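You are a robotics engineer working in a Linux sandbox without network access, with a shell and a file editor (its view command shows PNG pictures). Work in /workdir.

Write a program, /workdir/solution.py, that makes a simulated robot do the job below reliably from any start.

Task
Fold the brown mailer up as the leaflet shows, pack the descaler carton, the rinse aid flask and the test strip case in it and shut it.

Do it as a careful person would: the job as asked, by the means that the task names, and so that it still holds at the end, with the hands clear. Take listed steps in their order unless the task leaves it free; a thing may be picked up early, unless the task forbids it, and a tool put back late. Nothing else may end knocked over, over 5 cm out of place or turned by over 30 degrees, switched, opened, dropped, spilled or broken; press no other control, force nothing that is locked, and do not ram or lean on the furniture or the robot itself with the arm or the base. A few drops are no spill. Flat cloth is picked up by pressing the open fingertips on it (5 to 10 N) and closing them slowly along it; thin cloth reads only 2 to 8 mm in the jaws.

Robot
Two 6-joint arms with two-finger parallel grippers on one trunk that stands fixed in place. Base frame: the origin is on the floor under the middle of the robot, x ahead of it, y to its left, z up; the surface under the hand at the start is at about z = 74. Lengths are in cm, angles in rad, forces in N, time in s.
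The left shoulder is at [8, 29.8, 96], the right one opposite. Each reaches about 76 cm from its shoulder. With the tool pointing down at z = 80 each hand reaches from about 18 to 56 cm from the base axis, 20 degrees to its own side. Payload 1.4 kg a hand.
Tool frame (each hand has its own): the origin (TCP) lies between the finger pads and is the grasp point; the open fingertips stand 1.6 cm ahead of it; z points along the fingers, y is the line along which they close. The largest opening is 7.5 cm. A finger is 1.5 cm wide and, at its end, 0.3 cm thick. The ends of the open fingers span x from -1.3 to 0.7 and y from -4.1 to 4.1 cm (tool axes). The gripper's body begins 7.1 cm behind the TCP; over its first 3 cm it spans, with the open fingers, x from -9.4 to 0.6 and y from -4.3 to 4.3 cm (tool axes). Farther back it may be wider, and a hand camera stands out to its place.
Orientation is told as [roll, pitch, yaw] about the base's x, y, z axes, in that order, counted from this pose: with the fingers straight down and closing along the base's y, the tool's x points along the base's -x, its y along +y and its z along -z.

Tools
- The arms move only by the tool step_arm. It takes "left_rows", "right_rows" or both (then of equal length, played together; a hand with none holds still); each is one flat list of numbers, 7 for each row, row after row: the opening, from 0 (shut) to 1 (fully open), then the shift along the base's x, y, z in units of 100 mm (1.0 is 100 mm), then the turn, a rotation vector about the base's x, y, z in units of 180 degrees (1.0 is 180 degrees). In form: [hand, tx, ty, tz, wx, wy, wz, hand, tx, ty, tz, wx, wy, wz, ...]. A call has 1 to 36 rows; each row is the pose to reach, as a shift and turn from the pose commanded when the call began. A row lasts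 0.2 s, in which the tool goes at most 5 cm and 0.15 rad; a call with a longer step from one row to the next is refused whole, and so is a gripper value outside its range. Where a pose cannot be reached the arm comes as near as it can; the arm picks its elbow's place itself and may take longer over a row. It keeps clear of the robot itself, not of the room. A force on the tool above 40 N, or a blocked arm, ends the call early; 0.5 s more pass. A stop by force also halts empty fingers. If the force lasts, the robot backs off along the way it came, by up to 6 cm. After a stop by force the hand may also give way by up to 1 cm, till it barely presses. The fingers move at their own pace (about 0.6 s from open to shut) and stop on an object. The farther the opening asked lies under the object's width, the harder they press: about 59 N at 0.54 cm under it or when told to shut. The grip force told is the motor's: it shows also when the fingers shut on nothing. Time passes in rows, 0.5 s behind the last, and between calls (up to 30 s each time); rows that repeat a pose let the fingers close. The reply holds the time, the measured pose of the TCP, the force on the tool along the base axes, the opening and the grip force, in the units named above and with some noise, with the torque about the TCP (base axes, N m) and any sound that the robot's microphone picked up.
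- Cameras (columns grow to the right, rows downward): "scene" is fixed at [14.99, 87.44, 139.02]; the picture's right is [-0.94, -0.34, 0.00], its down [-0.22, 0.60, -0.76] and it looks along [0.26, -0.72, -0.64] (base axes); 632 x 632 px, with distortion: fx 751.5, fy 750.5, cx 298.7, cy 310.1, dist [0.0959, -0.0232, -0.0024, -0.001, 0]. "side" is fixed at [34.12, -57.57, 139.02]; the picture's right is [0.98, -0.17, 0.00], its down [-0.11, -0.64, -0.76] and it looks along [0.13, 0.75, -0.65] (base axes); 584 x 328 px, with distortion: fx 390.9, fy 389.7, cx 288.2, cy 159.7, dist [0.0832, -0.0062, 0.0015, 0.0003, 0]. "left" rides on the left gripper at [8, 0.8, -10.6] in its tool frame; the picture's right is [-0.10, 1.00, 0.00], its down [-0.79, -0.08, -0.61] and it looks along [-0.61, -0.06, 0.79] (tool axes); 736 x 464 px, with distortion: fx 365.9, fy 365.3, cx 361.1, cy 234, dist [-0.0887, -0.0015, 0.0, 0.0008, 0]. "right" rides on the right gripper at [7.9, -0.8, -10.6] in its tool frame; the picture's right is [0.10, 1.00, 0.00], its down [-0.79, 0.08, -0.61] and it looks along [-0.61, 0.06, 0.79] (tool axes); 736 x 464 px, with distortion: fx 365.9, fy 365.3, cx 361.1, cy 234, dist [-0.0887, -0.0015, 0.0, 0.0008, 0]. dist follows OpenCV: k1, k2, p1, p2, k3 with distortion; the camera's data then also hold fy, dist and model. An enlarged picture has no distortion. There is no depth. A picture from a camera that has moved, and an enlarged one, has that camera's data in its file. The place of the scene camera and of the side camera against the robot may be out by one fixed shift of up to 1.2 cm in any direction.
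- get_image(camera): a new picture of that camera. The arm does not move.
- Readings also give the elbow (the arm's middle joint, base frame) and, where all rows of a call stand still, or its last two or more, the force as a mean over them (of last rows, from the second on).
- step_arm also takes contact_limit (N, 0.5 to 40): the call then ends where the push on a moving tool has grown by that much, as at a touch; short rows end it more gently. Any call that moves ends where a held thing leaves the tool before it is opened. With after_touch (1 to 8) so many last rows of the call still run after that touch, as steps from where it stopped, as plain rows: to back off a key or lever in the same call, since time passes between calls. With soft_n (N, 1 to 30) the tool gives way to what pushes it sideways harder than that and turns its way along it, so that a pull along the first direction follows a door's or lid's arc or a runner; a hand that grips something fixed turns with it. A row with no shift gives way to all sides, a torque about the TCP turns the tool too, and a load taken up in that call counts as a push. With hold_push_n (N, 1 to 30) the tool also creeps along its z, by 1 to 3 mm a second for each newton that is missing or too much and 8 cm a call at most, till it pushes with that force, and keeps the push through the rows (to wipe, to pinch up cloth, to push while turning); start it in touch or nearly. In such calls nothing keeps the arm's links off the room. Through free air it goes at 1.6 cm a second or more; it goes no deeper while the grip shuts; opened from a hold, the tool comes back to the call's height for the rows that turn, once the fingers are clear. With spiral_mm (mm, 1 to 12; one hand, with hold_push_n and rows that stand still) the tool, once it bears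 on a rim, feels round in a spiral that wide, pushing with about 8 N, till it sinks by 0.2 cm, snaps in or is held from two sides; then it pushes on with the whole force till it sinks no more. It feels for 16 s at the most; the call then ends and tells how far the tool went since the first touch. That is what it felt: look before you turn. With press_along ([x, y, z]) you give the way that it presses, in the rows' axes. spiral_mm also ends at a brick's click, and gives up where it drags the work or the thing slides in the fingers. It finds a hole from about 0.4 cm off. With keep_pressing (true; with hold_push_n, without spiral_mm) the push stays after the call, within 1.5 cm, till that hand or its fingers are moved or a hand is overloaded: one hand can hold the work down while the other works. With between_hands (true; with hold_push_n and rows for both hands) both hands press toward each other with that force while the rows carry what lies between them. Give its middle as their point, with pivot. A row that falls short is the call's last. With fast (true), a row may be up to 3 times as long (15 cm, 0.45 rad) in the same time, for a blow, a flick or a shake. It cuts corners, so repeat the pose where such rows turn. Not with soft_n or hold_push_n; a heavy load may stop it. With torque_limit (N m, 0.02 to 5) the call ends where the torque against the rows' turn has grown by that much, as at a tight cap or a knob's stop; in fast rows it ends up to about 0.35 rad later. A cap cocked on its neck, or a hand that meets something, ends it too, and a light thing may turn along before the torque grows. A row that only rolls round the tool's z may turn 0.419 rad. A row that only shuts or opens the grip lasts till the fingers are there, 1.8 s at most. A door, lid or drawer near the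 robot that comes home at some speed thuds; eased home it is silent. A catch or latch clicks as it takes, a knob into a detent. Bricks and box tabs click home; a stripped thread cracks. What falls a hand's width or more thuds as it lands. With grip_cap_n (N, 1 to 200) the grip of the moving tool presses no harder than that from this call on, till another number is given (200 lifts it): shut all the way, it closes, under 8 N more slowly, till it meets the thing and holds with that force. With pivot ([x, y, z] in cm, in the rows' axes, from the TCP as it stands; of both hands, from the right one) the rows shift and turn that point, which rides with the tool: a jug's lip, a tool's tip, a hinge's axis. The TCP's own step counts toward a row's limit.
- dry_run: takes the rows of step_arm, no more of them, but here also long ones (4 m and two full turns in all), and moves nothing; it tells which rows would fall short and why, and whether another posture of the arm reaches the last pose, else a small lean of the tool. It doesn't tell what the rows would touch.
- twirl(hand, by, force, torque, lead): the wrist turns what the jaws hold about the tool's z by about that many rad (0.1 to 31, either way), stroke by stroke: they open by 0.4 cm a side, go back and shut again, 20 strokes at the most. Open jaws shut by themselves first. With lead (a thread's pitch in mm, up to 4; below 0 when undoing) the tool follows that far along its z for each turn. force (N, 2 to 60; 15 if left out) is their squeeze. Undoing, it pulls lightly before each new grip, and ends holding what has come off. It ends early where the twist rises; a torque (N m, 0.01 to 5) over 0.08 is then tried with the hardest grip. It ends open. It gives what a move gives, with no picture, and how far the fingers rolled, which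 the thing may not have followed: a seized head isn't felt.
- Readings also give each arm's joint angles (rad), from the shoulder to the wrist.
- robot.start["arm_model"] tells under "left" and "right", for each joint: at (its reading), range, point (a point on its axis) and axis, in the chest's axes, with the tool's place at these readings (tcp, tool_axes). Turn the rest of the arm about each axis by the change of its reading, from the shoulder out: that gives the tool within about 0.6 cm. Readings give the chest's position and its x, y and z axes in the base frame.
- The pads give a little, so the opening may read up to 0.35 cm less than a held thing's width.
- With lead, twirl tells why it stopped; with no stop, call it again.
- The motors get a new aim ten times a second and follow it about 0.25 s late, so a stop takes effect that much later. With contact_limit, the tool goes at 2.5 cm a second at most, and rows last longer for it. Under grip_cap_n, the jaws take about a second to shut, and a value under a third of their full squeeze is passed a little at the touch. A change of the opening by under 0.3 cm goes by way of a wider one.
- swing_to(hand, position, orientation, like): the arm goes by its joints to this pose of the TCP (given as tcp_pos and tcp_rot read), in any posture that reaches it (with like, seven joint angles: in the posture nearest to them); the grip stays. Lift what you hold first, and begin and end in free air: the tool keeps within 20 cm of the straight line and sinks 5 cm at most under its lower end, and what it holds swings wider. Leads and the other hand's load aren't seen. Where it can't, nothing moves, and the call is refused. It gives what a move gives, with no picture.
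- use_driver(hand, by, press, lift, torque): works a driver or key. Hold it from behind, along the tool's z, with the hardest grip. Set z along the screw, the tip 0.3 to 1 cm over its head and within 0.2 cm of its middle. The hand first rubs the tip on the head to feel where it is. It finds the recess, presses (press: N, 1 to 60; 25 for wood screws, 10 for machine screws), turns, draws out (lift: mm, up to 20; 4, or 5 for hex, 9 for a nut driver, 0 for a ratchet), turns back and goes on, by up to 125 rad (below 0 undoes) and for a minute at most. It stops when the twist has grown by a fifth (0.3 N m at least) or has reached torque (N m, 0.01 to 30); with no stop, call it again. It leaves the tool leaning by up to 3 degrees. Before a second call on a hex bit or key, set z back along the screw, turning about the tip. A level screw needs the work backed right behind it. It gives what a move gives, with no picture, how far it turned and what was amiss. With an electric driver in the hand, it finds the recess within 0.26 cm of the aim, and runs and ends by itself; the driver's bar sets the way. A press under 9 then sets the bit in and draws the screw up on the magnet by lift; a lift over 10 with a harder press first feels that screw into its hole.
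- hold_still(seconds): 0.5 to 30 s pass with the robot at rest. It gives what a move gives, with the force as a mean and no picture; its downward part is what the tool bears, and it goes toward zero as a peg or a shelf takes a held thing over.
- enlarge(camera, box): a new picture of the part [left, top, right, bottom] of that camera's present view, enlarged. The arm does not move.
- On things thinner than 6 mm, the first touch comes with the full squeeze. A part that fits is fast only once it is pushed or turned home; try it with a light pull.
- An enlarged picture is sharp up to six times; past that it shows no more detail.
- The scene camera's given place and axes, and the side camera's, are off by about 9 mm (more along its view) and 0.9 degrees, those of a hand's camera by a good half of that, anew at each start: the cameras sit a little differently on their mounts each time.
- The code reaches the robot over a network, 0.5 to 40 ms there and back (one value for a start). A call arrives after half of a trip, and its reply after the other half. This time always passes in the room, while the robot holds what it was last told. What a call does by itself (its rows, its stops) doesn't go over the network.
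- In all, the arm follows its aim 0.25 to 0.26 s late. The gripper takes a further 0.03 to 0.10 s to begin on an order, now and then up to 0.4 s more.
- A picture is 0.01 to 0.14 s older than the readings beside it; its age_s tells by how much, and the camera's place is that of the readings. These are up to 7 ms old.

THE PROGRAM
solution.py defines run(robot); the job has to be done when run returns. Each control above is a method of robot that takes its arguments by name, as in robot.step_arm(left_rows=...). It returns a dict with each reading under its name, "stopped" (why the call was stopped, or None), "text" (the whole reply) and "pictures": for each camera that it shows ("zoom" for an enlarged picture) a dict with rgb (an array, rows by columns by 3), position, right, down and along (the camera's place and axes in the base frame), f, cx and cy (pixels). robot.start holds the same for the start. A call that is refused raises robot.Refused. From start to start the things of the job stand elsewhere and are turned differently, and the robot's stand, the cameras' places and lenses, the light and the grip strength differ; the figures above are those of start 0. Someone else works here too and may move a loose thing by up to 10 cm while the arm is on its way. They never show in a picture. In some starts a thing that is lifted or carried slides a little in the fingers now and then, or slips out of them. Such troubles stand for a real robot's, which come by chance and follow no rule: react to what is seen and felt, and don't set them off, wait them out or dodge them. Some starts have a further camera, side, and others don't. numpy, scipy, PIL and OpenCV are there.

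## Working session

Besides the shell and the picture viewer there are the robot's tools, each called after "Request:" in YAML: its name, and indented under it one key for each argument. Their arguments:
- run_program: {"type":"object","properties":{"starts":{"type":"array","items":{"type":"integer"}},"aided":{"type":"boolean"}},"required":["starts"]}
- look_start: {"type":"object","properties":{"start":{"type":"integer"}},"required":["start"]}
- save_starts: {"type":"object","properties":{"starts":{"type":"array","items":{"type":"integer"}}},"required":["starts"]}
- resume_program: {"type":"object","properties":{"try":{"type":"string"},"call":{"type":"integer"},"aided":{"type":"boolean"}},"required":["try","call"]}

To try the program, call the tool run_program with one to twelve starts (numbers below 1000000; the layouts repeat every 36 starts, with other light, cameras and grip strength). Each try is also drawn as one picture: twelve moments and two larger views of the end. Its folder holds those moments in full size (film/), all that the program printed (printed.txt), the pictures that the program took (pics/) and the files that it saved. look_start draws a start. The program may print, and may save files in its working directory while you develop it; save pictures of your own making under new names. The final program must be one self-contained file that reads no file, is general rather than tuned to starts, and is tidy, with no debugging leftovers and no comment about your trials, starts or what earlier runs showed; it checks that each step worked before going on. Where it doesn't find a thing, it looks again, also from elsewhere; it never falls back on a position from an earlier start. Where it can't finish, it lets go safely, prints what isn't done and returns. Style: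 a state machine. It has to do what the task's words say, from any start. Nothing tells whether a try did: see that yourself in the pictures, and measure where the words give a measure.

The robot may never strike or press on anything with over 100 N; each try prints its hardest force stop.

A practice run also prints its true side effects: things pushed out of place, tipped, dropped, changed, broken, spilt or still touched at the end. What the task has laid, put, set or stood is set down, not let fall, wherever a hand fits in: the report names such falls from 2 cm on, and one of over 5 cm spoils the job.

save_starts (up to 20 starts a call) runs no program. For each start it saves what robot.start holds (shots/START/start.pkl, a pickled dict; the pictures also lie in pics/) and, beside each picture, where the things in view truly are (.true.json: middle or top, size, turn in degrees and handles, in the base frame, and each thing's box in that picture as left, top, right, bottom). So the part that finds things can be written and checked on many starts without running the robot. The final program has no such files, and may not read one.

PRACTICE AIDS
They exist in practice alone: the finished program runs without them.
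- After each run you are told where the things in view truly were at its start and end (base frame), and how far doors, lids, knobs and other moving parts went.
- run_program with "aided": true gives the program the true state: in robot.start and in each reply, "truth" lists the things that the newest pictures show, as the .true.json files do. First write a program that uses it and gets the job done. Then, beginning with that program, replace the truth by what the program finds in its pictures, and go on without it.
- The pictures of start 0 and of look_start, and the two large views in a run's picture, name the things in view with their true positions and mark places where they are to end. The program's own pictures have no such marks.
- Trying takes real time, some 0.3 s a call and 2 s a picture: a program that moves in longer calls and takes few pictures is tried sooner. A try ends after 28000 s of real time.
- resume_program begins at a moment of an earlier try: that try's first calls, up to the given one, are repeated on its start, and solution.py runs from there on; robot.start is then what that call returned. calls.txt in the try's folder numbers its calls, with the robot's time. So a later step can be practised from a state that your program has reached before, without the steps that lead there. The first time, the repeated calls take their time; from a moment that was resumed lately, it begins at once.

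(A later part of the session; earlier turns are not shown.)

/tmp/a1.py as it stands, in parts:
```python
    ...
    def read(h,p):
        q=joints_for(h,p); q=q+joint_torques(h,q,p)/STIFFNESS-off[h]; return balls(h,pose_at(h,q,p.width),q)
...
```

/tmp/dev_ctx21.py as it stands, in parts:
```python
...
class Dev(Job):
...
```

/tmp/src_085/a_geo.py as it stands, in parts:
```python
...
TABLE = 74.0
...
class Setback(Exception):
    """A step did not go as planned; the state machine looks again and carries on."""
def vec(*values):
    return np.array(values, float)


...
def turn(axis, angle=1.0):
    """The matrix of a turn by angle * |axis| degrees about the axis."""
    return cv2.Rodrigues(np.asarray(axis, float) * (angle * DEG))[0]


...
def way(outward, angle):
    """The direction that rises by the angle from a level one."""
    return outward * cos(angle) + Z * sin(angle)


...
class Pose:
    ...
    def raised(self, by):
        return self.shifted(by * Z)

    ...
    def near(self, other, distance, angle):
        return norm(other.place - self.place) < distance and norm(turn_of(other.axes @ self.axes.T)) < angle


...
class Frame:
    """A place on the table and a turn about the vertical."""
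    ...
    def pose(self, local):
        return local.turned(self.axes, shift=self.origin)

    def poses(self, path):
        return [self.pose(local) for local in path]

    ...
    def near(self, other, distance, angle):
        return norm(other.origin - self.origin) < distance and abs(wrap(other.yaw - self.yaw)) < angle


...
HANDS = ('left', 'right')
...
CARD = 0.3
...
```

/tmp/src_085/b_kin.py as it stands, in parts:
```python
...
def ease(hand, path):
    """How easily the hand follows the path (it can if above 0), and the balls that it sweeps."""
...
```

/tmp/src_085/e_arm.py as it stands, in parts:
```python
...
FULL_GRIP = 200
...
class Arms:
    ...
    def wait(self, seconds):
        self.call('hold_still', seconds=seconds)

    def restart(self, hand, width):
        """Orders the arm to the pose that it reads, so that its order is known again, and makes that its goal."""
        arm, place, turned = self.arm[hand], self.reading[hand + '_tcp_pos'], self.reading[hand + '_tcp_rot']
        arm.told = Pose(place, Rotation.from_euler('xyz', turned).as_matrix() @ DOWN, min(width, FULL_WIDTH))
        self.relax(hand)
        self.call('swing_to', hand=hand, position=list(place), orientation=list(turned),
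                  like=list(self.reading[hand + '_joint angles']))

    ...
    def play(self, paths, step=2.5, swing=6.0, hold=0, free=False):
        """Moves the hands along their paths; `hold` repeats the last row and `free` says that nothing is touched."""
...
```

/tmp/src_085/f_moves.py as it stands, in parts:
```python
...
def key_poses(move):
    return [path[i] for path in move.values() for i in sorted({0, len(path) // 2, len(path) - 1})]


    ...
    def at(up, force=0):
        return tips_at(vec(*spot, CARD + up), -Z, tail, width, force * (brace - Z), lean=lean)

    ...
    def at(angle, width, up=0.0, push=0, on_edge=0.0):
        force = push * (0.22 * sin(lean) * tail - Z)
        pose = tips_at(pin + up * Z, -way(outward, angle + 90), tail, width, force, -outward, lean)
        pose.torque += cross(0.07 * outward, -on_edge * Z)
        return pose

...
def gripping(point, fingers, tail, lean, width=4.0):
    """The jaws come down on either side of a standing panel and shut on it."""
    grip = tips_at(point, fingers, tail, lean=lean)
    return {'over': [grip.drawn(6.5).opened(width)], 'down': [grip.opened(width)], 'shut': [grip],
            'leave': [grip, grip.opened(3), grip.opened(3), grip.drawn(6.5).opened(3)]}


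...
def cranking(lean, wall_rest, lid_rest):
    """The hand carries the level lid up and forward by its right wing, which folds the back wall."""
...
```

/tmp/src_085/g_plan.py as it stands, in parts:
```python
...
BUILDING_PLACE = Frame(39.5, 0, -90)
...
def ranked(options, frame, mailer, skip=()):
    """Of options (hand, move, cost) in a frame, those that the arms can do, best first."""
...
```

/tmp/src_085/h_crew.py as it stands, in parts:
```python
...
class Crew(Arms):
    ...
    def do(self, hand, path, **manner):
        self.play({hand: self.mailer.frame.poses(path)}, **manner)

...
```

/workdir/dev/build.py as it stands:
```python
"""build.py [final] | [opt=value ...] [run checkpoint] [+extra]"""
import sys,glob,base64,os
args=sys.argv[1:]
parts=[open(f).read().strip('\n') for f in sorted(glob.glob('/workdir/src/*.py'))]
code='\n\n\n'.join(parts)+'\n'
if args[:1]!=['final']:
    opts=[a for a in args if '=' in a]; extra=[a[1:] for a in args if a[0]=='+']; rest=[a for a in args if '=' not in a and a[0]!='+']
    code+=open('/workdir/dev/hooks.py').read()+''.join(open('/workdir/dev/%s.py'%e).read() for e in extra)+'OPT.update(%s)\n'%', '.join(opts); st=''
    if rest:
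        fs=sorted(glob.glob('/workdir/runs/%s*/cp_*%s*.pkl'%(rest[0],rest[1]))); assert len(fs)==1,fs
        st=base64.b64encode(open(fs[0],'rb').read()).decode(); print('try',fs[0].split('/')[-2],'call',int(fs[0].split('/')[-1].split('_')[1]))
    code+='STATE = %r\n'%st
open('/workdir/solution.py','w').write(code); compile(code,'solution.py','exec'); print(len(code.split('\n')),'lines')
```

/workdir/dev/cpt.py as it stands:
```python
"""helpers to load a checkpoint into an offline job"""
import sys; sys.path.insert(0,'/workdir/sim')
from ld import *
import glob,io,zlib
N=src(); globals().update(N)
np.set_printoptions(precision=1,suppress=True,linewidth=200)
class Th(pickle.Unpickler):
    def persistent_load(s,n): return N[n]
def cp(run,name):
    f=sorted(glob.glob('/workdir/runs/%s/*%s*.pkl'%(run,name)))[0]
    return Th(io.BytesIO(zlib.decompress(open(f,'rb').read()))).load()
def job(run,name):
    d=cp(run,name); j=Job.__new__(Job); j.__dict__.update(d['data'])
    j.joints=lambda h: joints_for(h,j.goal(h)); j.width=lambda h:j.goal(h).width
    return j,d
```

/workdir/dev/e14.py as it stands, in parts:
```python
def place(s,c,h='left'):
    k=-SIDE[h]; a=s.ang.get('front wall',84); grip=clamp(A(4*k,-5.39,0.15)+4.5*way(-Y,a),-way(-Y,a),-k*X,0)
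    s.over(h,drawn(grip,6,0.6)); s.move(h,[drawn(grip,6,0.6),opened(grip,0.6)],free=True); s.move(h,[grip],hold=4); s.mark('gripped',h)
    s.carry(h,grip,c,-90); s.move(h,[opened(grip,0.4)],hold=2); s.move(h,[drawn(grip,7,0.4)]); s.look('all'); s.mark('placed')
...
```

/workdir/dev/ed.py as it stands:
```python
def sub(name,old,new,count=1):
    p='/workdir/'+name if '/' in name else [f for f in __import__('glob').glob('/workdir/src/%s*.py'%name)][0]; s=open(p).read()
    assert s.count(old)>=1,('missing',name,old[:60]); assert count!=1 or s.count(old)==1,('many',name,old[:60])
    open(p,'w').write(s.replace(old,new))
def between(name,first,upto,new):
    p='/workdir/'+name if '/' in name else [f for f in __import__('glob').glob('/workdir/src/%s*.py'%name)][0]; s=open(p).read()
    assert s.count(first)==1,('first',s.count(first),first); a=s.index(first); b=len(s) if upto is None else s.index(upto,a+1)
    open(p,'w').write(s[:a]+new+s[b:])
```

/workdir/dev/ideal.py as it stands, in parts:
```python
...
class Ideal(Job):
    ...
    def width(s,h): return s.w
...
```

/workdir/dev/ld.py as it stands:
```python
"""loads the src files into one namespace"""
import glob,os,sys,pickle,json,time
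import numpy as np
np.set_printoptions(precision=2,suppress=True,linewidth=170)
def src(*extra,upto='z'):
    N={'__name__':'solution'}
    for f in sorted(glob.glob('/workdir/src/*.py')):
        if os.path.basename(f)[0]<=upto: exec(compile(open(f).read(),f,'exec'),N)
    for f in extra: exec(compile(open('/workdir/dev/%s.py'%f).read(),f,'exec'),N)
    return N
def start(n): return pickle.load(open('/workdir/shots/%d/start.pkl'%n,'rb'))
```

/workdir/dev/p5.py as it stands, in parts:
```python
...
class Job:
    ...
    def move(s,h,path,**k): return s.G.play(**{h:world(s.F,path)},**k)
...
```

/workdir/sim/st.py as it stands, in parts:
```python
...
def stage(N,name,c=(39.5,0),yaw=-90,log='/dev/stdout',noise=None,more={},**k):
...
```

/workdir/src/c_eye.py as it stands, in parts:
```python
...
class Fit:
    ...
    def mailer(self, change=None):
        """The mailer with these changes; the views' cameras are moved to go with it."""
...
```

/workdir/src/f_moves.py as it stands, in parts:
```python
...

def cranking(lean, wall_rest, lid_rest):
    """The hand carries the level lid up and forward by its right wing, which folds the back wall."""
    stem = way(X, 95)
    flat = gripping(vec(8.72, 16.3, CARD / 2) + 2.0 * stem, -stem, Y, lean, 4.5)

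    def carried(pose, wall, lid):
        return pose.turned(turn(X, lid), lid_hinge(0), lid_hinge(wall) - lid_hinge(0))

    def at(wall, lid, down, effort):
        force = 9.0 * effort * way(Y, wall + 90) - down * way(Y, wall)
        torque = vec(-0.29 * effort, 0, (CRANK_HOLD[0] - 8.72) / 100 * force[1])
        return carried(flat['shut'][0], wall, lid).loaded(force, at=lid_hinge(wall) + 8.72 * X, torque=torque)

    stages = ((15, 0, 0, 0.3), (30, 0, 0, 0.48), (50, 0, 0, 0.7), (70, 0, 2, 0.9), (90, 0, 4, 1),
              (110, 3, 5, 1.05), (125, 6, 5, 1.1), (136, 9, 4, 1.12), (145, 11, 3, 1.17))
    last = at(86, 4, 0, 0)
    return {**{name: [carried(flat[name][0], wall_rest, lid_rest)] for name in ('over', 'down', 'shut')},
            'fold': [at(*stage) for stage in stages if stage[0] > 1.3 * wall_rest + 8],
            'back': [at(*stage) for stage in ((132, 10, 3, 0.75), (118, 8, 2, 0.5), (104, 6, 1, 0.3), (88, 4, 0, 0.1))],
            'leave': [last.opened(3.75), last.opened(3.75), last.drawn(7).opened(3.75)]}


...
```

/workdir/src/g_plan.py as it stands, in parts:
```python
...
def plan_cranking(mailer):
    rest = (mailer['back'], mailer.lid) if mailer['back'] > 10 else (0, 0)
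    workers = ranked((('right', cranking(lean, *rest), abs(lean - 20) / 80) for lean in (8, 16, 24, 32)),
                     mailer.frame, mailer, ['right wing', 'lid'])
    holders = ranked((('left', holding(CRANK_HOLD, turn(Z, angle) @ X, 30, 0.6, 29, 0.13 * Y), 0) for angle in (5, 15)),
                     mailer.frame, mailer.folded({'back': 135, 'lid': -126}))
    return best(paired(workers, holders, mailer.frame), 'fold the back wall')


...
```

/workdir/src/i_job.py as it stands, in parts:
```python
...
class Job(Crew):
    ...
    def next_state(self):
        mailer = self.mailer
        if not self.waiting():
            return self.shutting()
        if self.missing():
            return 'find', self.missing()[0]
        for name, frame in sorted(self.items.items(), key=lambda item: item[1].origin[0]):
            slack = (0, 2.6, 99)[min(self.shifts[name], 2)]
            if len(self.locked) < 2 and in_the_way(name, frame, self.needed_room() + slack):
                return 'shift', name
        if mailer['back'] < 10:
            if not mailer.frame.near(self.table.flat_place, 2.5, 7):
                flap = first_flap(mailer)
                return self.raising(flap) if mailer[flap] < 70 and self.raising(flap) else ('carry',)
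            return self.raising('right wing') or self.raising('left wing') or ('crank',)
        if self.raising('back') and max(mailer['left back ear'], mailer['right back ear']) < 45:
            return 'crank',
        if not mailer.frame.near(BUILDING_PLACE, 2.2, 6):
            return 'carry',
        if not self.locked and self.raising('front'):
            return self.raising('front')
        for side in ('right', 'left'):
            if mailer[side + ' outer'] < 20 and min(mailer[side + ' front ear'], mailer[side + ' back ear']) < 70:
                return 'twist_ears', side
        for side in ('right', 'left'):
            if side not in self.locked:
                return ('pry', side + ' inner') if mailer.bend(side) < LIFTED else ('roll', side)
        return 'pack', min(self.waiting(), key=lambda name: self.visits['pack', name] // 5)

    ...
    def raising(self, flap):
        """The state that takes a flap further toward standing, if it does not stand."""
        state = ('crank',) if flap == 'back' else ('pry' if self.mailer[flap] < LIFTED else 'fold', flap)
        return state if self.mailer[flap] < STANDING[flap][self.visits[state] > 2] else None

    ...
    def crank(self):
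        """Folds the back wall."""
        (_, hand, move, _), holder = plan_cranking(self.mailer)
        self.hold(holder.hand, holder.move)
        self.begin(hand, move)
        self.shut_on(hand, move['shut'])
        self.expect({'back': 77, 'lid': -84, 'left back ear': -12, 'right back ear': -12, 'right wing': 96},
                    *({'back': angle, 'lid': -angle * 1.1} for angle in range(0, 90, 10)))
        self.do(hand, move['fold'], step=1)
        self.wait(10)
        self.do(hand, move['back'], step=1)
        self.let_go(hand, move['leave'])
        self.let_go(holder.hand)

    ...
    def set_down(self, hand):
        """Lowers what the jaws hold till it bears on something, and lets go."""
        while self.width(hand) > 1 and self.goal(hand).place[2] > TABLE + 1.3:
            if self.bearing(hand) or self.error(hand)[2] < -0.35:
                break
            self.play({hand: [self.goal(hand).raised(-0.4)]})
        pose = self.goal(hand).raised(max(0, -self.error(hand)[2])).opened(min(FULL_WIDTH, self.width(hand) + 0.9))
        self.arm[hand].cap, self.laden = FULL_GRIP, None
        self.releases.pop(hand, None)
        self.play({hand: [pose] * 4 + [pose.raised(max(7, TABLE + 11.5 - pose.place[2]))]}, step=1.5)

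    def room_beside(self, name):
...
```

```bash
cd /workdir; sim/run - <<'E'
from ed import *
sub('f', '''def cranking(lean, wall_rest, lid_rest):
    """The hand carries the level lid up and forward by its right wing, which folds the back wall."""
    stem = way(X, 95)
    flat = gripping(vec(8.72, 16.3, CARD / 2) + 2.0 * stem, -stem, Y, lean, 4.5)
''', '''def cranking(lean, pitch, wall_rest, lid_rest):
    """The hand carries the level lid up and forward by its right wing, which folds the back wall."""
    stem = way(X, 95)
    flat = gripping(vec(8.72, 16.3, CARD / 2) + 2.0 * stem, turn(X, pitch) @ -stem, turn(X, pitch) @ Y, lean, 4.5)
''')
E
sim/run - <<'E'
exec(open('/workdir/dev/cpt.py').read())
j,d=job('086_start125','0331_crank')
for fr in (Frame(38.7,0,-92),Frame(32,1,-90),Frame(39.5,-1,-86)):
 for rest in ((58,-20),(40,-12),(66,-24),(25,-6)):
  print(fr.origin[:2],rest,{(lean,pitch):round(float(ease('right',fr.poses(key_poses(cranking(lean,pitch,*rest))))[0]),1) for lean,pitch in product((16,24,32),(0,10,20))})
E
```

```text
[38.7  0. ] (58, -20) {(16, 0): -37.1, (16, 10): -37.1, (16, 20): 0.5, (24, 0): -37.1, (24, 10): 0.3, (24, 20): 1.0, (32, 0): -1.1, (32, 10): 1.0, (32, 20): 1.0}
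[38.7  0. ] (40, -12) {(16, 0): -37.1, (16, 10): -1.2, (16, 20): 1.0, (24, 0): -37.1, (24, 10): 0.9, (24, 20): 1.0, (32, 0): 0.8, (32, 10): 1.0, (32, 20): 1.0}
[38.7  0. ] (66, -24) {(16, 0): -37.1, (16, 10): -37.1, (16, 20): 0.1, (24, 0): -37.1, (24, 10): -1.3, (24, 20): 1.0, (32, 0): -37.1, (32, 10): 0.9, (32, 20): 1.0}
[38.7  0. ] (25, -6) {(16, 0): -37.1, (16, 10): 0.6, (16, 20): 1.0, (24, 0): 0.4, (24, 10): 1.0, (24, 20): 1.0, (32, 0): 1.0, (32, 10): 1.0, (32, 20): 1.0}
[32.  1.] (58, -20) {(16, 0): -37.1, (16, 10): -1.2, (16, 20): -1.8, (24, 0): -1.1, (24, 10): -1.7, (24, 20): -1.3, (32, 0): -1.6, (32, 10): -1.2, (32, 20): -1.4}
[32.  1.] (40, -12) {(16, 0): -1.1, (16, 10): -1.2, (16, 20): -1.8, (24, 0): -1.1, (24, 10): -1.7, (24, 20): -1.3, (32, 0): -1.6, (32, 10): -1.2, (32, 20): -1.4}
[32.  1.] (66, -24) {(16, 0): -37.1, (16, 10): -1.2, (16, 20): -1.4, (24, 0): -1.2, (24, 10): -1.3, (24, 20): -1.7, (32, 0): -1.2, (32, 10): -1.6, (32, 20): -1.6}
[32.  1.] (25, -6) {(16, 0): 0.6, (16, 10): -1.2, (16, 20): -1.8, (24, 0): -1.1, (24, 10): -1.7, (24, 20): -2.0, (32, 0): -1.6, (32, 10): -1.9, (32, 20): -1.9}
[39.5 -1. ] (58, -20) {(16, 0): -37.1, (16, 10): -37.1, (16, 20): 0.2, (24, 0): -37.1, (24, 10): -1.3, (24, 20): 1.0, (32, 0): -37.1, (32, 10): 0.9, (32, 20): 1.0}
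[39.5 -1. ] (40, -12) {(16, 0): -37.1, (16, 10): -37.1, (16, 20): 0.8, (24, 0): -37.1, (24, 10): 0.6, (24, 20): 1.0, (32, 0): 0.5, (32, 10): 1.0, (32, 20): 1.0}
[39.5 -1. ] (66, -24) {(16, 0): -37.1, (16, 10): -37.1, (16, 20): -37.1, (24, 0): -37.1, (24, 10): -37.1, (24, 20): 0.9, (32, 0): -37.1, (32, 10): 0.7, (32, 20): 1.0}
[39.5 -1. ] (25, -6) {(16, 0): -37.1, (16, 10): 0.3, (16, 20): 1.0, (24, 0): -1.0, (24, 10): 1.0, (24, 20): 1.0, (32, 0): 0.9, (32, 10): 1.0, (32, 20): 1.0}
```

```bash
cd /workdir; sim/run - <<'E'
from ed import *
sub('g', """    workers = ranked((('right', cranking(lean, *rest), abs(lean - 20) / 80) for lean in (8, 16, 24, 32)),
                     mailer.frame, mailer, ['right wing', 'lid'])
""", """    options = (('right', cranking(lean, pitch, *rest), (abs(lean - 20) + abs(pitch)) / 80)
               for lean, pitch in product((8, 16, 24, 32), {0, -rest[1]}))
    workers = ranked(options, mailer.frame, mailer, ['right wing', 'lid'])
""")
sub('i', """        if self.raising('back') and max(mailer['left back ear'], mailer['right back ear']) < 45:
            return 'crank',
        if not mailer.frame.near(BUILDING_PLACE, 2.2, 6):
            return 'carry',
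""", """        if not mailer.frame.near(BUILDING_PLACE, 2.2, 6):
            return 'carry',
        if self.raising('back') and max(mailer['left back ear'], mailer['right back ear']) < 45:
            return 'crank',
""")
sub('i', """        self.arm[hand].cap, self.laden = FULL_GRIP, None
        self.releases.pop(hand, None)
        self.play({hand: [pose] * 4 + [pose.raised(max(7, TABLE + 11.5 - pose.place[2]))]}, step=1.5)
""", """        self.laden = None
        self.releases.pop(hand, None)
        try:
            self.play({hand: [pose] * 4 + [pose.raised(max(7, TABLE + 11.5 - pose.place[2]))]}, step=1.5)
        finally:
            self.arm[hand].cap = FULL_GRIP
""")
E
python3 dev/build.py stop=\'twist_ears\' 086_start125 0304_crank
```

```text
try 086_start125 call 304
2775 lines
```

Request:
resume_program:
  try: "086_start125"
  call: 304
  aided: true

```text
start 125: the program ran to its end; ended at 481 s after 30 calls; force stops 0; side effects: none; picture: runs/087_start125/film.png
truly, at the start (base frame, cm): brown mailer middle [51.5, 5.4, 74.1], turned 60.0 degrees; descaler carton middle [43.2, -28.7, 74.9], turned -20.0 degrees; brown mailer inside top [51.2, 5.6, 74.3], turned 60.0 degrees; rinse aid flask middle [38.4, 37.2, 75.0], turned -66.0 degrees; test strip case middle [53.6, -18.5, 74.8], turned 168.0 degrees; brown mailer left inner wall middle [41.1, -12.6, 74.1], turned to 0.0 degrees (shut 90.0, open 0.0); brown mailer left wall top middle [43.0, -9.4, 74.1], turned to 0.0 degrees (shut 90.0, open 0.0); brown mailer left outer wall middle [44.9, -6.2, 74.1], turned to -0.0 degrees (shut 90.0, open 0.0); brown mailer left back ear middle [38.0, -0.6, 74.1], turned to 0.0 degrees (shut 90.0, open 0.0); brown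 mailer lid middle [36.3, 14.2, 74.1], turned to -0.0 degrees (shut 90.0, open 0.0); brown mailer tuck flap middle [29.1, 18.3, 74.1], turned to -0.0 degrees (shut 90.0, open 0.0); brown mailer left lid wing middle [30.7, 4.4, 74.1], turned to 0.0 degrees (shut 90.0, open 0.0); brown mailer left front ear middle [53.1, -9.3, 74.1], turned to -0.0 degrees (shut 90.0, open 0.0); brown mailer back wall middle [43.9, 9.8, 74.1], turned to -0.0 degrees (shut 90.0, open 0.0); brown mailer right lid wing middle [42.0, 23.9, 74.1], turned to 0.0 degrees (shut 90.0, open 0.0); brown mailer right back ear middle [50.0, 20.0, 74.1], turned to 0.0 degrees (shut 90.0, open 0.0)
truly, at the end (base frame, cm): brown mailer middle [38.4, -0.6, 74.1], turned -93.0 degrees; descaler carton middle [52.6, -28.3, 74.9], turned 0.0 degrees; brown mailer inside top [38.8, -0.7, 74.3], turned -93.0 degrees; rinse aid flask middle [39.5, 38.4, 75.0], turned 2.0 degrees; test strip case middle [62.8, -20.0, 74.8], turned -150.0 degrees; brown mailer right front ear middle [31.5, -12.1, 77.4], turned to -10.1 degrees (shut 90.0, open 0.0); brown mailer left front ear middle [32.9, 11.6, 77.4], turned to -10.1 degrees (shut 90.0, open 0.0); brown mailer right inner wall middle [37.2, -21.4, 74.2], turned to -0.0 degrees (shut 90.0, open 0.0); brown mailer right wall top middle [37.4, -17.7, 74.2], turned to -0.0 degrees (shut 90.0, open 0.0); brown mailer left inner wall middle [39.6, 20.1, 74.2], turned to 0.0 degrees (shut 90.0, open 0.0); brown mailer left wall top middle [39.4, 16.4, 74.2], turned to 0.0 degrees (shut 90.0, open 0.0); brown mailer right outer wall middle [37.6, -13.9, 74.2], turned to 0.0 degrees (shut 90.0, open 0.0); brown mailer right back ear middle [44.3, -12.8, 77.3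], turned to -13.3 degrees (shut 90.0, open 0.0); brown mailer right lid wing middle [49.9, -9.7, 83.4], turned to 96.2 degrees (shut 90.0, open 0.0); brown mailer left outer wall middle [39.2, 12.6, 74.2], turned to 0.0 degrees (shut 90.0, open 0.0); brown mailer left back ear middle [45.7, 10.8, 77.3], turned to -13.3 degrees (shut 90.0, open 0.0)
truly, parts that move: brown mailer left inner wall turns from 90 (shut) to 0 (open) degrees: 0 at the start, 0 to 0 on the way, 0 at the end; brown mailer left wall top turns from 90 (shut) to 0 (open) degrees: 0 at the start, 0 to 0 on the way, 0 at the end; brown mailer left outer wall turns from 90 (shut) to 0 (open) degrees: -0 at the start, -0 to 1 on the way, 0 at the end; brown mailer left back ear turns from 90 (shut) to 0 (open) degrees: 0 at the start, -27.9 to 1.5 on the way, -13.3 at the end; brown mailer lid turns from 90 (shut) to 0 (open) degrees: -0 at the start, -137.8 to 0.1 on the way, -78.7 at the end; brown mailer tuck flap turns from 90 (shut) to 0 (open) degrees: -0 at the start, -0 to 0.4 on the way, 0.4 at the end; brown mailer left lid wing turns from 90 (shut) to 0 (open) degrees: 0 at the start, 0 to 172 on the way, 102.4 at the end; brown mailer left front ear turns from 90 (shut) to 0 (open) degrees: -0 at the start, -23.6 to 1.1 on the way, -10.1 at the end
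halted ('twist_ears', 'right')
crank@430 end t481
```

```bash
cd /workdir; sim/run - <<'E'
from ed import *
sub('i', """        self.do(hand, move['fold'], step=1)
        self.wait(10)
        self.do(hand, move['back'], step=1)
""", """        self.do(hand, move['fold'], step=0.6)
        self.wait(10)
        self.do(hand, move['back'], step=1)
""")
E
cat > dev/crankstop.py <<'E'
_do = Dev.do
def _cut(self, hand, path, **manner):
    if manner.get('step') == 0.6 and len(path) == 9 and not getattr(self, 'cut', 0):
        self.cut = 1
        _do(self, hand, path[:-3], **manner)
        for h in HANDS:
            self.restart(h, self.width(h))
        raise Setback('cut short')
    _do(self, hand, path, **manner)
Dev.do = _cut
E
python3 dev/build.py stop=\'twist_ears\' 086_start125 0304_crank +crankstop
```

```text
try 086_start125 call 304
2785 lines
```

Request:
resume_program:
  try: "086_start125"
  call: 304
  aided: true

```text
start 125: the program ran to its end; ended at 593 s after 114 calls; force stops 2, the hardest at 40 N; side effects: none; picture: runs/088_start125/film.png
truly, at the start (base frame, cm): brown mailer middle [51.5, 5.4, 74.1], turned 60.0 degrees; descaler carton middle [43.2, -28.7, 74.9], turned -20.0 degrees; brown mailer inside top [51.2, 5.6, 74.3], turned 60.0 degrees; rinse aid flask middle [38.4, 37.2, 75.0], turned -66.0 degrees; test strip case middle [53.6, -18.5, 74.8], turned 168.0 degrees; brown mailer left inner wall middle [41.1, -12.6, 74.1], turned to 0.0 degrees (shut 90.0, open 0.0); brown mailer left wall top middle [43.0, -9.4, 74.1], turned to 0.0 degrees (shut 90.0, open 0.0); brown mailer left outer wall middle [44.9, -6.2, 74.1], turned to -0.0 degrees (shut 90.0, open 0.0); brown mailer left back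 ear middle [38.0, -0.6, 74.1], turned to 0.0 degrees (shut 90.0, open 0.0); brown mailer lid middle [36.3, 14.2, 74.1], turned to -0.0 degrees (shut 90.0, open 0.0); brown mailer tuck flap middle [29.1, 18.3, 74.1], turned to -0.0 degrees (shut 90.0, open 0.0); brown mailer left lid wing middle [30.7, 4.4, 74.1], turned to 0.0 degrees (shut 90.0, open 0.0); brown mailer left front ear middle [53.1, -9.3, 74.1], turned to -0.0 degrees (shut 90.0, open 0.0); brown mailer back wall middle [43.9, 9.8, 74.1], turned to -0.0 degrees (shut 90.0, open 0.0); brown mailer right lid wing middle [42.0, 23.9, 74.1], turned to 0.0 degrees (shut 90.0, open 0.0); brown mailer right back ear middle [50.0, 20.0, 74.1], turned to 0.0 degrees (shut 90.0, open 0.0)
truly, at the end (base frame, cm): brown mailer middle [38.6, -0.7, 74.1], turned -93.0 degrees; descaler carton middle [52.6, -28.3, 74.9], turned 0.0 degrees; brown mailer inside top [39.0, -0.7, 74.3], turned -93.0 degrees; rinse aid flask middle [39.5, 38.4, 75.0], turned 2.0 degrees; test strip case middle [62.8, -20.0, 74.8], turned -150.0 degrees; brown mailer left front ear middle [33.2, 11.4, 77.4], turned to -10.3 degrees (shut 90.0, open 0.0); brown mailer right front ear middle [32.0, -12.3, 77.4], turned to -10.3 degrees (shut 90.0, open 0.0); brown mailer right inner wall middle [37.5, -21.5, 74.2], turned to -0.0 degrees (shut 90.0, open 0.0); brown mailer left inner wall middle [39.6, 20.1, 74.2], turned to 0.0 degrees (shut 90.0, open 0.0); brown mailer right wall top middle [37.7, -17.8, 74.2], turned to 0.0 degrees (shut 90.0, open 0.0); brown mailer left wall top middle [39.5, 16.3, 74.2], turned to 0.0 degrees (shut 90.0, open 0.0); brown mailer right outer wall middle [37.9, -14.0, 74.2], turned to 0.0 degrees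 (shut 90.0, open 0.0); brown mailer left outer wall middle [39.3, 12.6, 74.2], turned to 0.1 degrees (shut 90.0, open 0.0); brown mailer right back ear middle [44.9, -12.9, 77.1], turned to -1.1 degrees (shut 90.0, open 0.0); brown mailer left back ear middle [46.1, 10.8, 77.1], turned to -1.1 degrees (shut 90.0, open 0.0); brown mailer right lid wing middle [52.4, -9.8, 80.8], turned to 97.0 degrees (shut 90.0, open 0.0)
truly, parts that move: brown mailer left inner wall turns from 90 (shut) to 0 (open) degrees: 0 at the start, 0 to 0 on the way, 0 at the end; brown mailer left wall top turns from 90 (shut) to 0 (open) degrees: 0 at the start, 0 to 0 on the way, 0 at the end; brown mailer left outer wall turns from 90 (shut) to 0 (open) degrees: -0 at the start, -0 to 0.1 on the way, 0.1 at the end; brown mailer left back ear turns from 90 (shut) to 0 (open) degrees: 0 at the start, -2.7 to 1 on the way, -1.1 at the end; brown mailer lid turns from 90 (shut) to 0 (open) degrees: -0 at the start, -140 to 0.1 on the way, -85.4 at the end; brown mailer tuck flap turns from 90 (shut) to 0 (open) degrees: -0 at the start, -0 to 0.4 on the way, 0.3 at the end; brown mailer left lid wing turns from 90 (shut) to 0 (open) degrees: 0 at the start, 0 to 102.5 on the way, 102.3 at the end; brown mailer left front ear turns from 90 (shut) to 0 (open) degrees: -0 at the start, -20.9 to -0 on the way, -10.3 at the end
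crank: cut short
crank: an arm was stopped
crank: an arm was stopped
halted ('twist_ears', 'right')
crank@430 ! crank@471 ! crank@505 ! fold.f@542 end t593
```

```bash
cd /workdir; W=200 dev/show 088_start125 448 620 | grep -v -E "park|  off|settle" | head -30
```

```text
== 088_start125
324 t 452 shut_on>_cut:312 r e[0 -0.3 0 ] F[0 0 3] w0.21 | rw96
325 t 458 crank>_cut:315 r e[-0.4 3.2 2.3] F[-3 7 4] w0.25 | B136 L-140 lbe-2 rbe-2 mailer[38.4, -0.6, 74.1] y-94 t0
327 t 459 SETBACK
328 t 462 recover>back_off:99 r e[-0.5 -0.3 0.9] F[0 0 -2] w2.19 | B64 L-84
329 t 465 recover>back_off:99 l e[0 -0.3 0 ] F[1 0 -1] w2.64 | F70
334 t 471 look inspect:117 (38.6 -0.3 -92) F70 B62 L-82 lfe-9 lw103 rfe-10 rw97
334 t 471 off (0.22 0.31 0.8)
334 t 471 STATE crank
338 t 475 look begin>approach:310 (38.3 -0.4 -93) F70 B62 L-82 lfe-9 lw102 rfe-10 rw97
338 t 475 off (0.36 0.02 0.4)
339 t 477 descend>_cut:310 l e[0.1 -0.3 0 ] F[0 0 1] w0.57
343 t 483 hold>_cut:310 l e[0.6 0.2 0.7] F[-1 -3 29] w0.57
347 t 486 look begin>approach:311 (38.2 -0.2 -92) F70 B62 L-82 lfe-9 lw103 rfe-10 rw96
347 t 486 off (0.19 -0.12 1.0)
348 t 488 descend>_cut:311 r e[0 0 -0.1] F[2 -4 0] w4.49
349 t 490 shut_on>_cut:312 r e[-0.1 -0.1 0 ] F[4 -5 1] w0.23
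350 t 492 ** stopped in row 10 (right hand): the force on the tool passed its limit at 40 N
352 t 494 crank>_cut:315 r e[-0.1 -0.2 -0.1] F[0 1 4] w0.20 | B117 L-128 rw98
352 t 494 SETBACK
353 t 496 recover>back_off:99 r e[0.2 -0.4 0.2] F[1 0 -1] w2.22 | B64 L-85
354 t 500 recover>back_off:99 l e[-0.1 -0.3 0.4] F[0 0 -2] w2.54
359 t 505 look inspect:117 (38.7 -0.3 -92) F70 B63 L-84 lfe-10 lw102 rfe-10 rw99
359 t 505 off (0.24 0.42 0.9)
359 t 505 STATE crank
363 t 510 look begin>approach:310 (38.4 -0.4 -93) F70 B63 L-84 lfe-10 lw102 rfe-10 rw98
363 t 510 off (0.36 0.09 0.5)
364 t 512 descend>_cut:310 l e[-0.2 -0.3 0 ] F[0 0 2] w0.53
369 t 518 hold>_cut:310 l e[0.6 0.7 0.7] F[-1 -2 30] w0.53
373 t 522 look begin>approach:311 (38.2 -0.3 -92) F70 B62 L-83 lfe-10 lw103 rfe-10 rw97
```

```bash
cd /workdir; sim/run - <<'E'
from ed import *
sub('f', """            'fold': [at(*stage) for stage in stages if stage[0] > 1.3 * wall_rest + 8],
""", """            'fold': [at(wall + wall_rest * (1 - wall / 145), lid + lid_rest * (1 - wall / 145), down, effort)
                     for wall, lid, down, effort in stages],
""")
E
python3 dev/build.py stop=\'twist_ears\' "fine=['crank']" 086_start125 0304_crank
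```

```text
try 086_start125 call 304
2776 lines
```

Request:
resume_program:
  try: "086_start125"
  call: 304
  aided: true

```text
start 125: the program ran to its end; ended at 491 s after 47 calls; force stops 0; side effects: none; picture: runs/089_start125/film.png
truly, at the start (base frame, cm): brown mailer middle [51.5, 5.4, 74.1], turned 60.0 degrees; descaler carton middle [43.2, -28.7, 74.9], turned -20.0 degrees; brown mailer inside top [51.2, 5.6, 74.3], turned 60.0 degrees; rinse aid flask middle [38.4, 37.2, 75.0], turned -66.0 degrees; test strip case middle [53.6, -18.5, 74.8], turned 168.0 degrees; brown mailer left inner wall middle [41.1, -12.6, 74.1], turned to 0.0 degrees (shut 90.0, open 0.0); brown mailer left wall top middle [43.0, -9.4, 74.1], turned to 0.0 degrees (shut 90.0, open 0.0); brown mailer left outer wall middle [44.9, -6.2, 74.1], turned to -0.0 degrees (shut 90.0, open 0.0); brown mailer left back ear middle [38.0, -0.6, 74.1], turned to 0.0 degrees (shut 90.0, open 0.0); brown mailer lid middle [36.3, 14.2, 74.1], turned to -0.0 degrees (shut 90.0, open 0.0); brown mailer tuck flap middle [29.1, 18.3, 74.1], turned to -0.0 degrees (shut 90.0, open 0.0); brown mailer left lid wing middle [30.7, 4.4, 74.1], turned to 0.0 degrees (shut 90.0, open 0.0); brown mailer left front ear middle [53.1, -9.3, 74.1], turned to -0.0 degrees (shut 90.0, open 0.0); brown mailer back wall middle [43.9, 9.8, 74.1], turned to -0.0 degrees (shut 90.0, open 0.0); brown mailer right lid wing middle [42.0, 23.9, 74.1], turned to 0.0 degrees (shut 90.0, open 0.0); brown mailer right back ear middle [50.0, 20.0, 74.1], turned to 0.0 degrees (shut 90.0, open 0.0)
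truly, at the end (base frame, cm): brown mailer middle [38.3, -0.7, 74.1], turned -94.0 degrees; descaler carton middle [52.6, -28.3, 74.9], turned 0.0 degrees; brown mailer inside top [38.7, -0.7, 74.3], turned -94.0 degrees; rinse aid flask middle [39.5, 38.4, 75.0], turned 2.0 degrees; test strip case middle [62.8, -20.0, 74.8], turned -150.0 degrees; brown mailer right front ear middle [31.2, -12.1, 77.4], turned to -10.1 degrees (shut 90.0, open 0.0); brown mailer left front ear middle [32.8, 11.6, 77.4], turned to -10.1 degrees (shut 90.0, open 0.0); brown mailer right inner wall middle [36.9, -21.4, 74.2], turned to -0.0 degrees (shut 90.0, open 0.0); brown mailer right wall top middle [37.1, -17.7, 74.2], turned to -0.0 degrees (shut 90.0, open 0.0); brown mailer left inner wall middle [39.6, 20.1, 74.2], turned to 0.0 degrees (shut 90.0, open 0.0); brown mailer left wall top middle [39.4, 16.4, 74.2], turned to 0.0 degrees (shut 90.0, open 0.0); brown mailer right outer wall middle [37.4, -14.0, 74.2], turned to 0.0 degrees (shut 90.0, open 0.0); brown mailer right back ear middle [44.2, -12.9, 77.3], turned to -16.9 degrees (shut 90.0, open 0.0); brown mailer right lid wing middle [49.7, -9.9, 83.2], turned to 96.6 degrees (shut 90.0, open 0.0); brown mailer left outer wall middle [39.2, 12.6, 74.2], turned to 0.0 degrees (shut 90.0, open 0.0); brown mailer left back ear middle [45.7, 10.6, 77.3], turned to -16.9 degrees (shut 90.0, open 0.0)
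truly, parts that move: brown mailer left inner wall turns from 90 (shut) to 0 (open) degrees: 0 at the start, 0 to 0 on the way, 0 at the end; brown mailer left wall top turns from 90 (shut) to 0 (open) degrees: 0 at the start, 0 to 0 on the way, 0 at the end; brown mailer left outer wall turns from 90 (shut) to 0 (open) degrees: -0 at the start, -0 to 0.5 on the way, 0 at the end; brown mailer left back ear turns from 90 (shut) to 0 (open) degrees: 0 at the start, -33.8 to 1 on the way, -16.9 at the end; brown mailer lid turns from 90 (shut) to 0 (open) degrees: -0 at the start, -140 to 0.1 on the way, -82.2 at the end; brown mailer tuck flap turns from 90 (shut) to 0 (open) degrees: -0 at the start, -0 to 0.4 on the way, 0.3 at the end; brown mailer left lid wing turns from 90 (shut) to 0 (open) degrees: 0 at the start, 0 to 102.5 on the way, 102.4 at the end; brown mailer left front ear turns from 90 (shut) to 0 (open) degrees: -0 at the start, -10.2 to -0 on the way, -10.1 at the end
halted ('twist_ears', 'right')
crank@430 end t491
```

```bash
cd /workdir; W=200 dev/show 089_start125 451 620 | grep -v -E "park|  off|settle" | head -22
```

```text
== 089_start125
330 t 454 crank>shut_on:313 r e[-0.1 -0.3 -0.2] F[-2 4 4] w0.21 | rw96
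331 t 455 crank:316 r e[0.1 -0.4 0.8] F[-1 5 -4] w0.21 | B5 L-4
332 t 456 crank:316 r e[-0.2 -0.5 1.7] F[-3 10 -6] w0.21 | B12 L-11 mailer[38.7, -0.5, 74.2] y-92 t0
333 t 458 crank:316 r e[-0.9 -0.6 1.6] F[-1 10 -6] w0.20 | B26 L-26 mailer[38.4, -0.6, 74.2] y-94 t1
334 t 459 crank:316 r e[-0.8 -0.5 0.9] F[1 12 0] w0.25 | B52 L-50
335 t 460 crank:316 r e[-0.6 0.5 0.1] F[0 9 8] w0.26 | B82 L-82 rw98
336 t 462 crank:316 r e[-0.4 3.3 2.1] F[-3 6 7] w0.29 | B135 L-140
337 t 463 crank:316 r e[-0.5 2.3 1.6] F[-2 5 10] w0.25 | B141 lbe-11 rbe-11
338 t 465 crank:316 r e[-0.4 1.6 1 ] F[-1 4 11] w0.24 | B144 lbe-20 rbe-20 rw96
339 t 466 crank:316 r e[-0.4 1.3 0.5] F[-1 3 15] w0.24 | B148 lbe-29 rbe-29
340 t 476 wait 10 | lbe-34 rbe-34
341 t 477 crank:318 r e[-0.3 1.9 1.4] F[2 0 4] w0.24 | B146 lbe-30 rbe-30
342 t 478 crank:318 r e[-0.3 2.2 1.3] F[2 -3 3] w0.24 | B134 L-131 lbe-17 rbe-17
343 t 479 crank:318 r e[-0.5 2 0.6] F[2 -3 4] w0.24 | B115 L-113
344 t 480 crank:318 r e[-0.6 0.5 0 ] F[3 -2 2] w0.23 | B85 L-82
345 t 482 crank>let_go:319 r e[0 0 1] F[0 -1 -1] w3.70 | B79
346 t 486 crank>let_go:320 l e[-0.4 -0.3 -0.1] F[-1 -1 -2] w0.63
351 t 491 look inspect:118 (38.5 -0.1 -93) F81 B79 L-81 lfe-9 lbe-19 lw104 rfe-10 rbe-16 rw95
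351 t 491 off (0.04 0.38 0.9)
351 t 491 END crank@430
```

```bash
cd /workdir && grep -n "def cranking" -A75 src/f_moves.py
```

```text
125:def cranking(lean, pitch, wall_rest, lid_rest):
126-    """The hand carries the level lid up and forward by its right wing, which folds the back wall."""
127-    stem = way(X, 95)
128-    flat = gripping(vec(8.72, 16.3, CARD / 2) + 2.0 * stem, turn(X, pitch) @ -stem, turn(X, pitch) @ Y, lean, 4.5)
129-
130-    def carried(pose, wall, lid):
131-        return pose.turned(turn(X, lid), lid_hinge(0), lid_hinge(wall) - lid_hinge(0))
132-
133-    def at(wall, lid, down, effort):
134-        force = 9.0 * effort * way(Y, wall + 90) - down * way(Y, wall)
135-        torque = vec(-0.29 * effort, 0, (CRANK_HOLD[0] - 8.72) / 100 * force[1])
136-        return carried(flat['shut'][0], wall, lid).loaded(force, at=lid_hinge(wall) + 8.72 * X, torque=torque)
137-
138-    stages = ((15, 0, 0, 0.3), (30, 0, 0, 0.48), (50, 0, 0, 0.7), (70, 0, 2, 0.9), (90, 0, 4, 1),
139-              (110, 3, 5, 1.05), (125, 6, 5, 1.1), (136, 9, 4, 1.12), (145, 11, 3, 1.17))
140-    last = at(86, 4, 0, 0)
141-    return {**{name: [carried(flat[name][0], wall_rest, lid_rest)] for name in ('over', 'down', 'shut')},
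142-            'fold': [at(wall + wall_rest * (1 - wall / 145), lid + lid_rest * (1 - wall / 145), down, effort)
143-                     for wall, lid, down, effort in stages],
144-            'back': [at(*stage) for stage in ((132, 10, 3, 0.75), (118, 8, 2, 0.5), (104, 6, 1, 0.3), (88, 4, 0, 0.1))],
145-            'leave': [last.opened(3.75), last.opened(3.75), last.drawn(7).opened(3.75)]}
146-
147-
148-def ear_pose(k, j, wall, ear, lean, width=0.0, radius=3.4, height=4.6, facing=None):
149-    """The jaws astride an ear from above; j is +1 for the back wall and -1 for the front."""
150-    def along(wall, ear):
151-        return k * X * cos(ear) + way(j * Y, wall + 90) * sin(ear)
152-
153-    point = vec(k * 9.49, j * HALF_DEPTH, CARD / 2) + radius * along(wall, ear) + height * way(j * Y, wall)
154-    upright = max(wall, 84)
155-    tail = -j * along(upright, ear if facing is None else facing)
156-    return tips_at(point, -way(j * Y, upright), tail, width, lean=lean)
157-
158-
159-def ear_twisting(k, j, wall, rest):
160-    """The hand grips an ear from above and turns it well past square."""
161-    top, lean, start, width = (149, 30, max(rest, 0), 3.4) if j > 0 else (155, 0, max(rest, 22), 4.6)
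162-
163-    def at(ear, effort):
164-        return ear_pose(k, j, 89, ear, lean).loaded(torque=j * k * -effort * crease_moment(0.128, ear) * way(j * Y, 89))
165-
166-    first = ear_pose(k, j, wall, rest, lean, width, 3.2, facing=start).shifted(0.2 * (j < 0) * (rest < 22) * -Y)
167-    free = ear_pose(k, j, 89, 92, lean, 1.9)
168-    astride = first.shifted(2 * way(j * Y, wall))
169-    return {'over': [astride.raised(5)],
170-            'down': [astride, first],
171-            'shut': [ear_pose(k, j, max(wall, 82), start + 8, lean, width) for width in (2.25, 0)],
172-            'fold': [at(ear, 1) for ear in np.linspace(start + 20, top, 12)],
173-            'back': [at(ear, (ear - 90) / 70) for ear in np.linspace(top, 92, 6)[1:]],
174-            'leave': [free, free, free.raised(7)]}
175-
176-
177-def propping(k, wall, ear):
178-    """The hand holds a back ear and turns it so that the back wall stands upright."""
179-    grip = ear_pose(k, 1, wall, ear, SIDE_LEAN, height=4.4)
180-    held = grip.turned(turn(X, PROPPED - wall), vec(0, HALF_DEPTH, CARD / 2))
181-    free = held.opened(2.25)
182-    return {'over': [grip.opened(3).raised(7)], 'down': [grip.opened(3)], 'shut': [grip],
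183-            'press': [held, held.loaded(-14 * Z)], 'leave': [held, free, free, free.raised(8)]}
184-
185-
186-def wall_gripping(k, y, height, lean, push):
187-    """The hand grips a finished side wall and presses it to the table."""
188-    move = gripping(vec(k * 9.48, y, height), -Z, Y, lean, 3.0)
189-    grip = move['shut'][0]
190-    move['press'] = [grip.loaded(-push * Z, at=vec(k * 9.48, y, height))]
191-    return move
192-
193-
194-def fork(k, x, z, tilt, width, inward=0, down=0):
195-    """The tip of the outer finger at (x, z), with the hand tilted outward, bearing on the side wall's top."""
196-    pose = tips_at(vec(k * x, -0.4, z), -way(k * X, 90 - tilt), Y, width, jaw=k * X, lean=SIDE_LEAN)
197-    return pose.loaded(vec(-k * inward, 0, -down), at=vec(k * 9.4, -0.4, 7))
198-
199-
200-def side_rolling(k, outer, bend, deeper):
```

```bash
cd /workdir && grep -n "crank" src/*.py | head -50; wc -l src/*.py; ls | tail -30
```

```text
src/f_moves.py:125:def cranking(lean, pitch, wall_rest, lid_rest):
src/g_plan.py:120:def plan_cranking(mailer):
src/g_plan.py:122:    options = (('right', cranking(lean, pitch, *rest), (abs(lean - 20) + abs(pitch)) / 80)
src/i_job.py:109:            return self.raising('right wing') or self.raising('left wing') or ('crank',)
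src/i_job.py:113:            return 'crank',
src/i_job.py:148:        state = ('crank',) if flap == 'back' else ('pry' if self.mailer[flap] < LIFTED else 'fold', flap)
src/i_job.py:269:    def crank(self):
src/i_job.py:271:        (_, hand, move, _), holder = plan_cranking(self.mailer)
   304 src/a_geo.py
   145 src/b_kin.py
   448 src/c_eye.py
   112 src/d_cal.py
   194 src/e_arm.py
   346 src/f_moves.py
   291 src/g_plan.py
   196 src/h_crew.py
   517 src/i_job.py
  2553 total
data
dev
keep_081.py
keep_085.py
pics
runs
shots
sim
solution.py
src
start0
view
```

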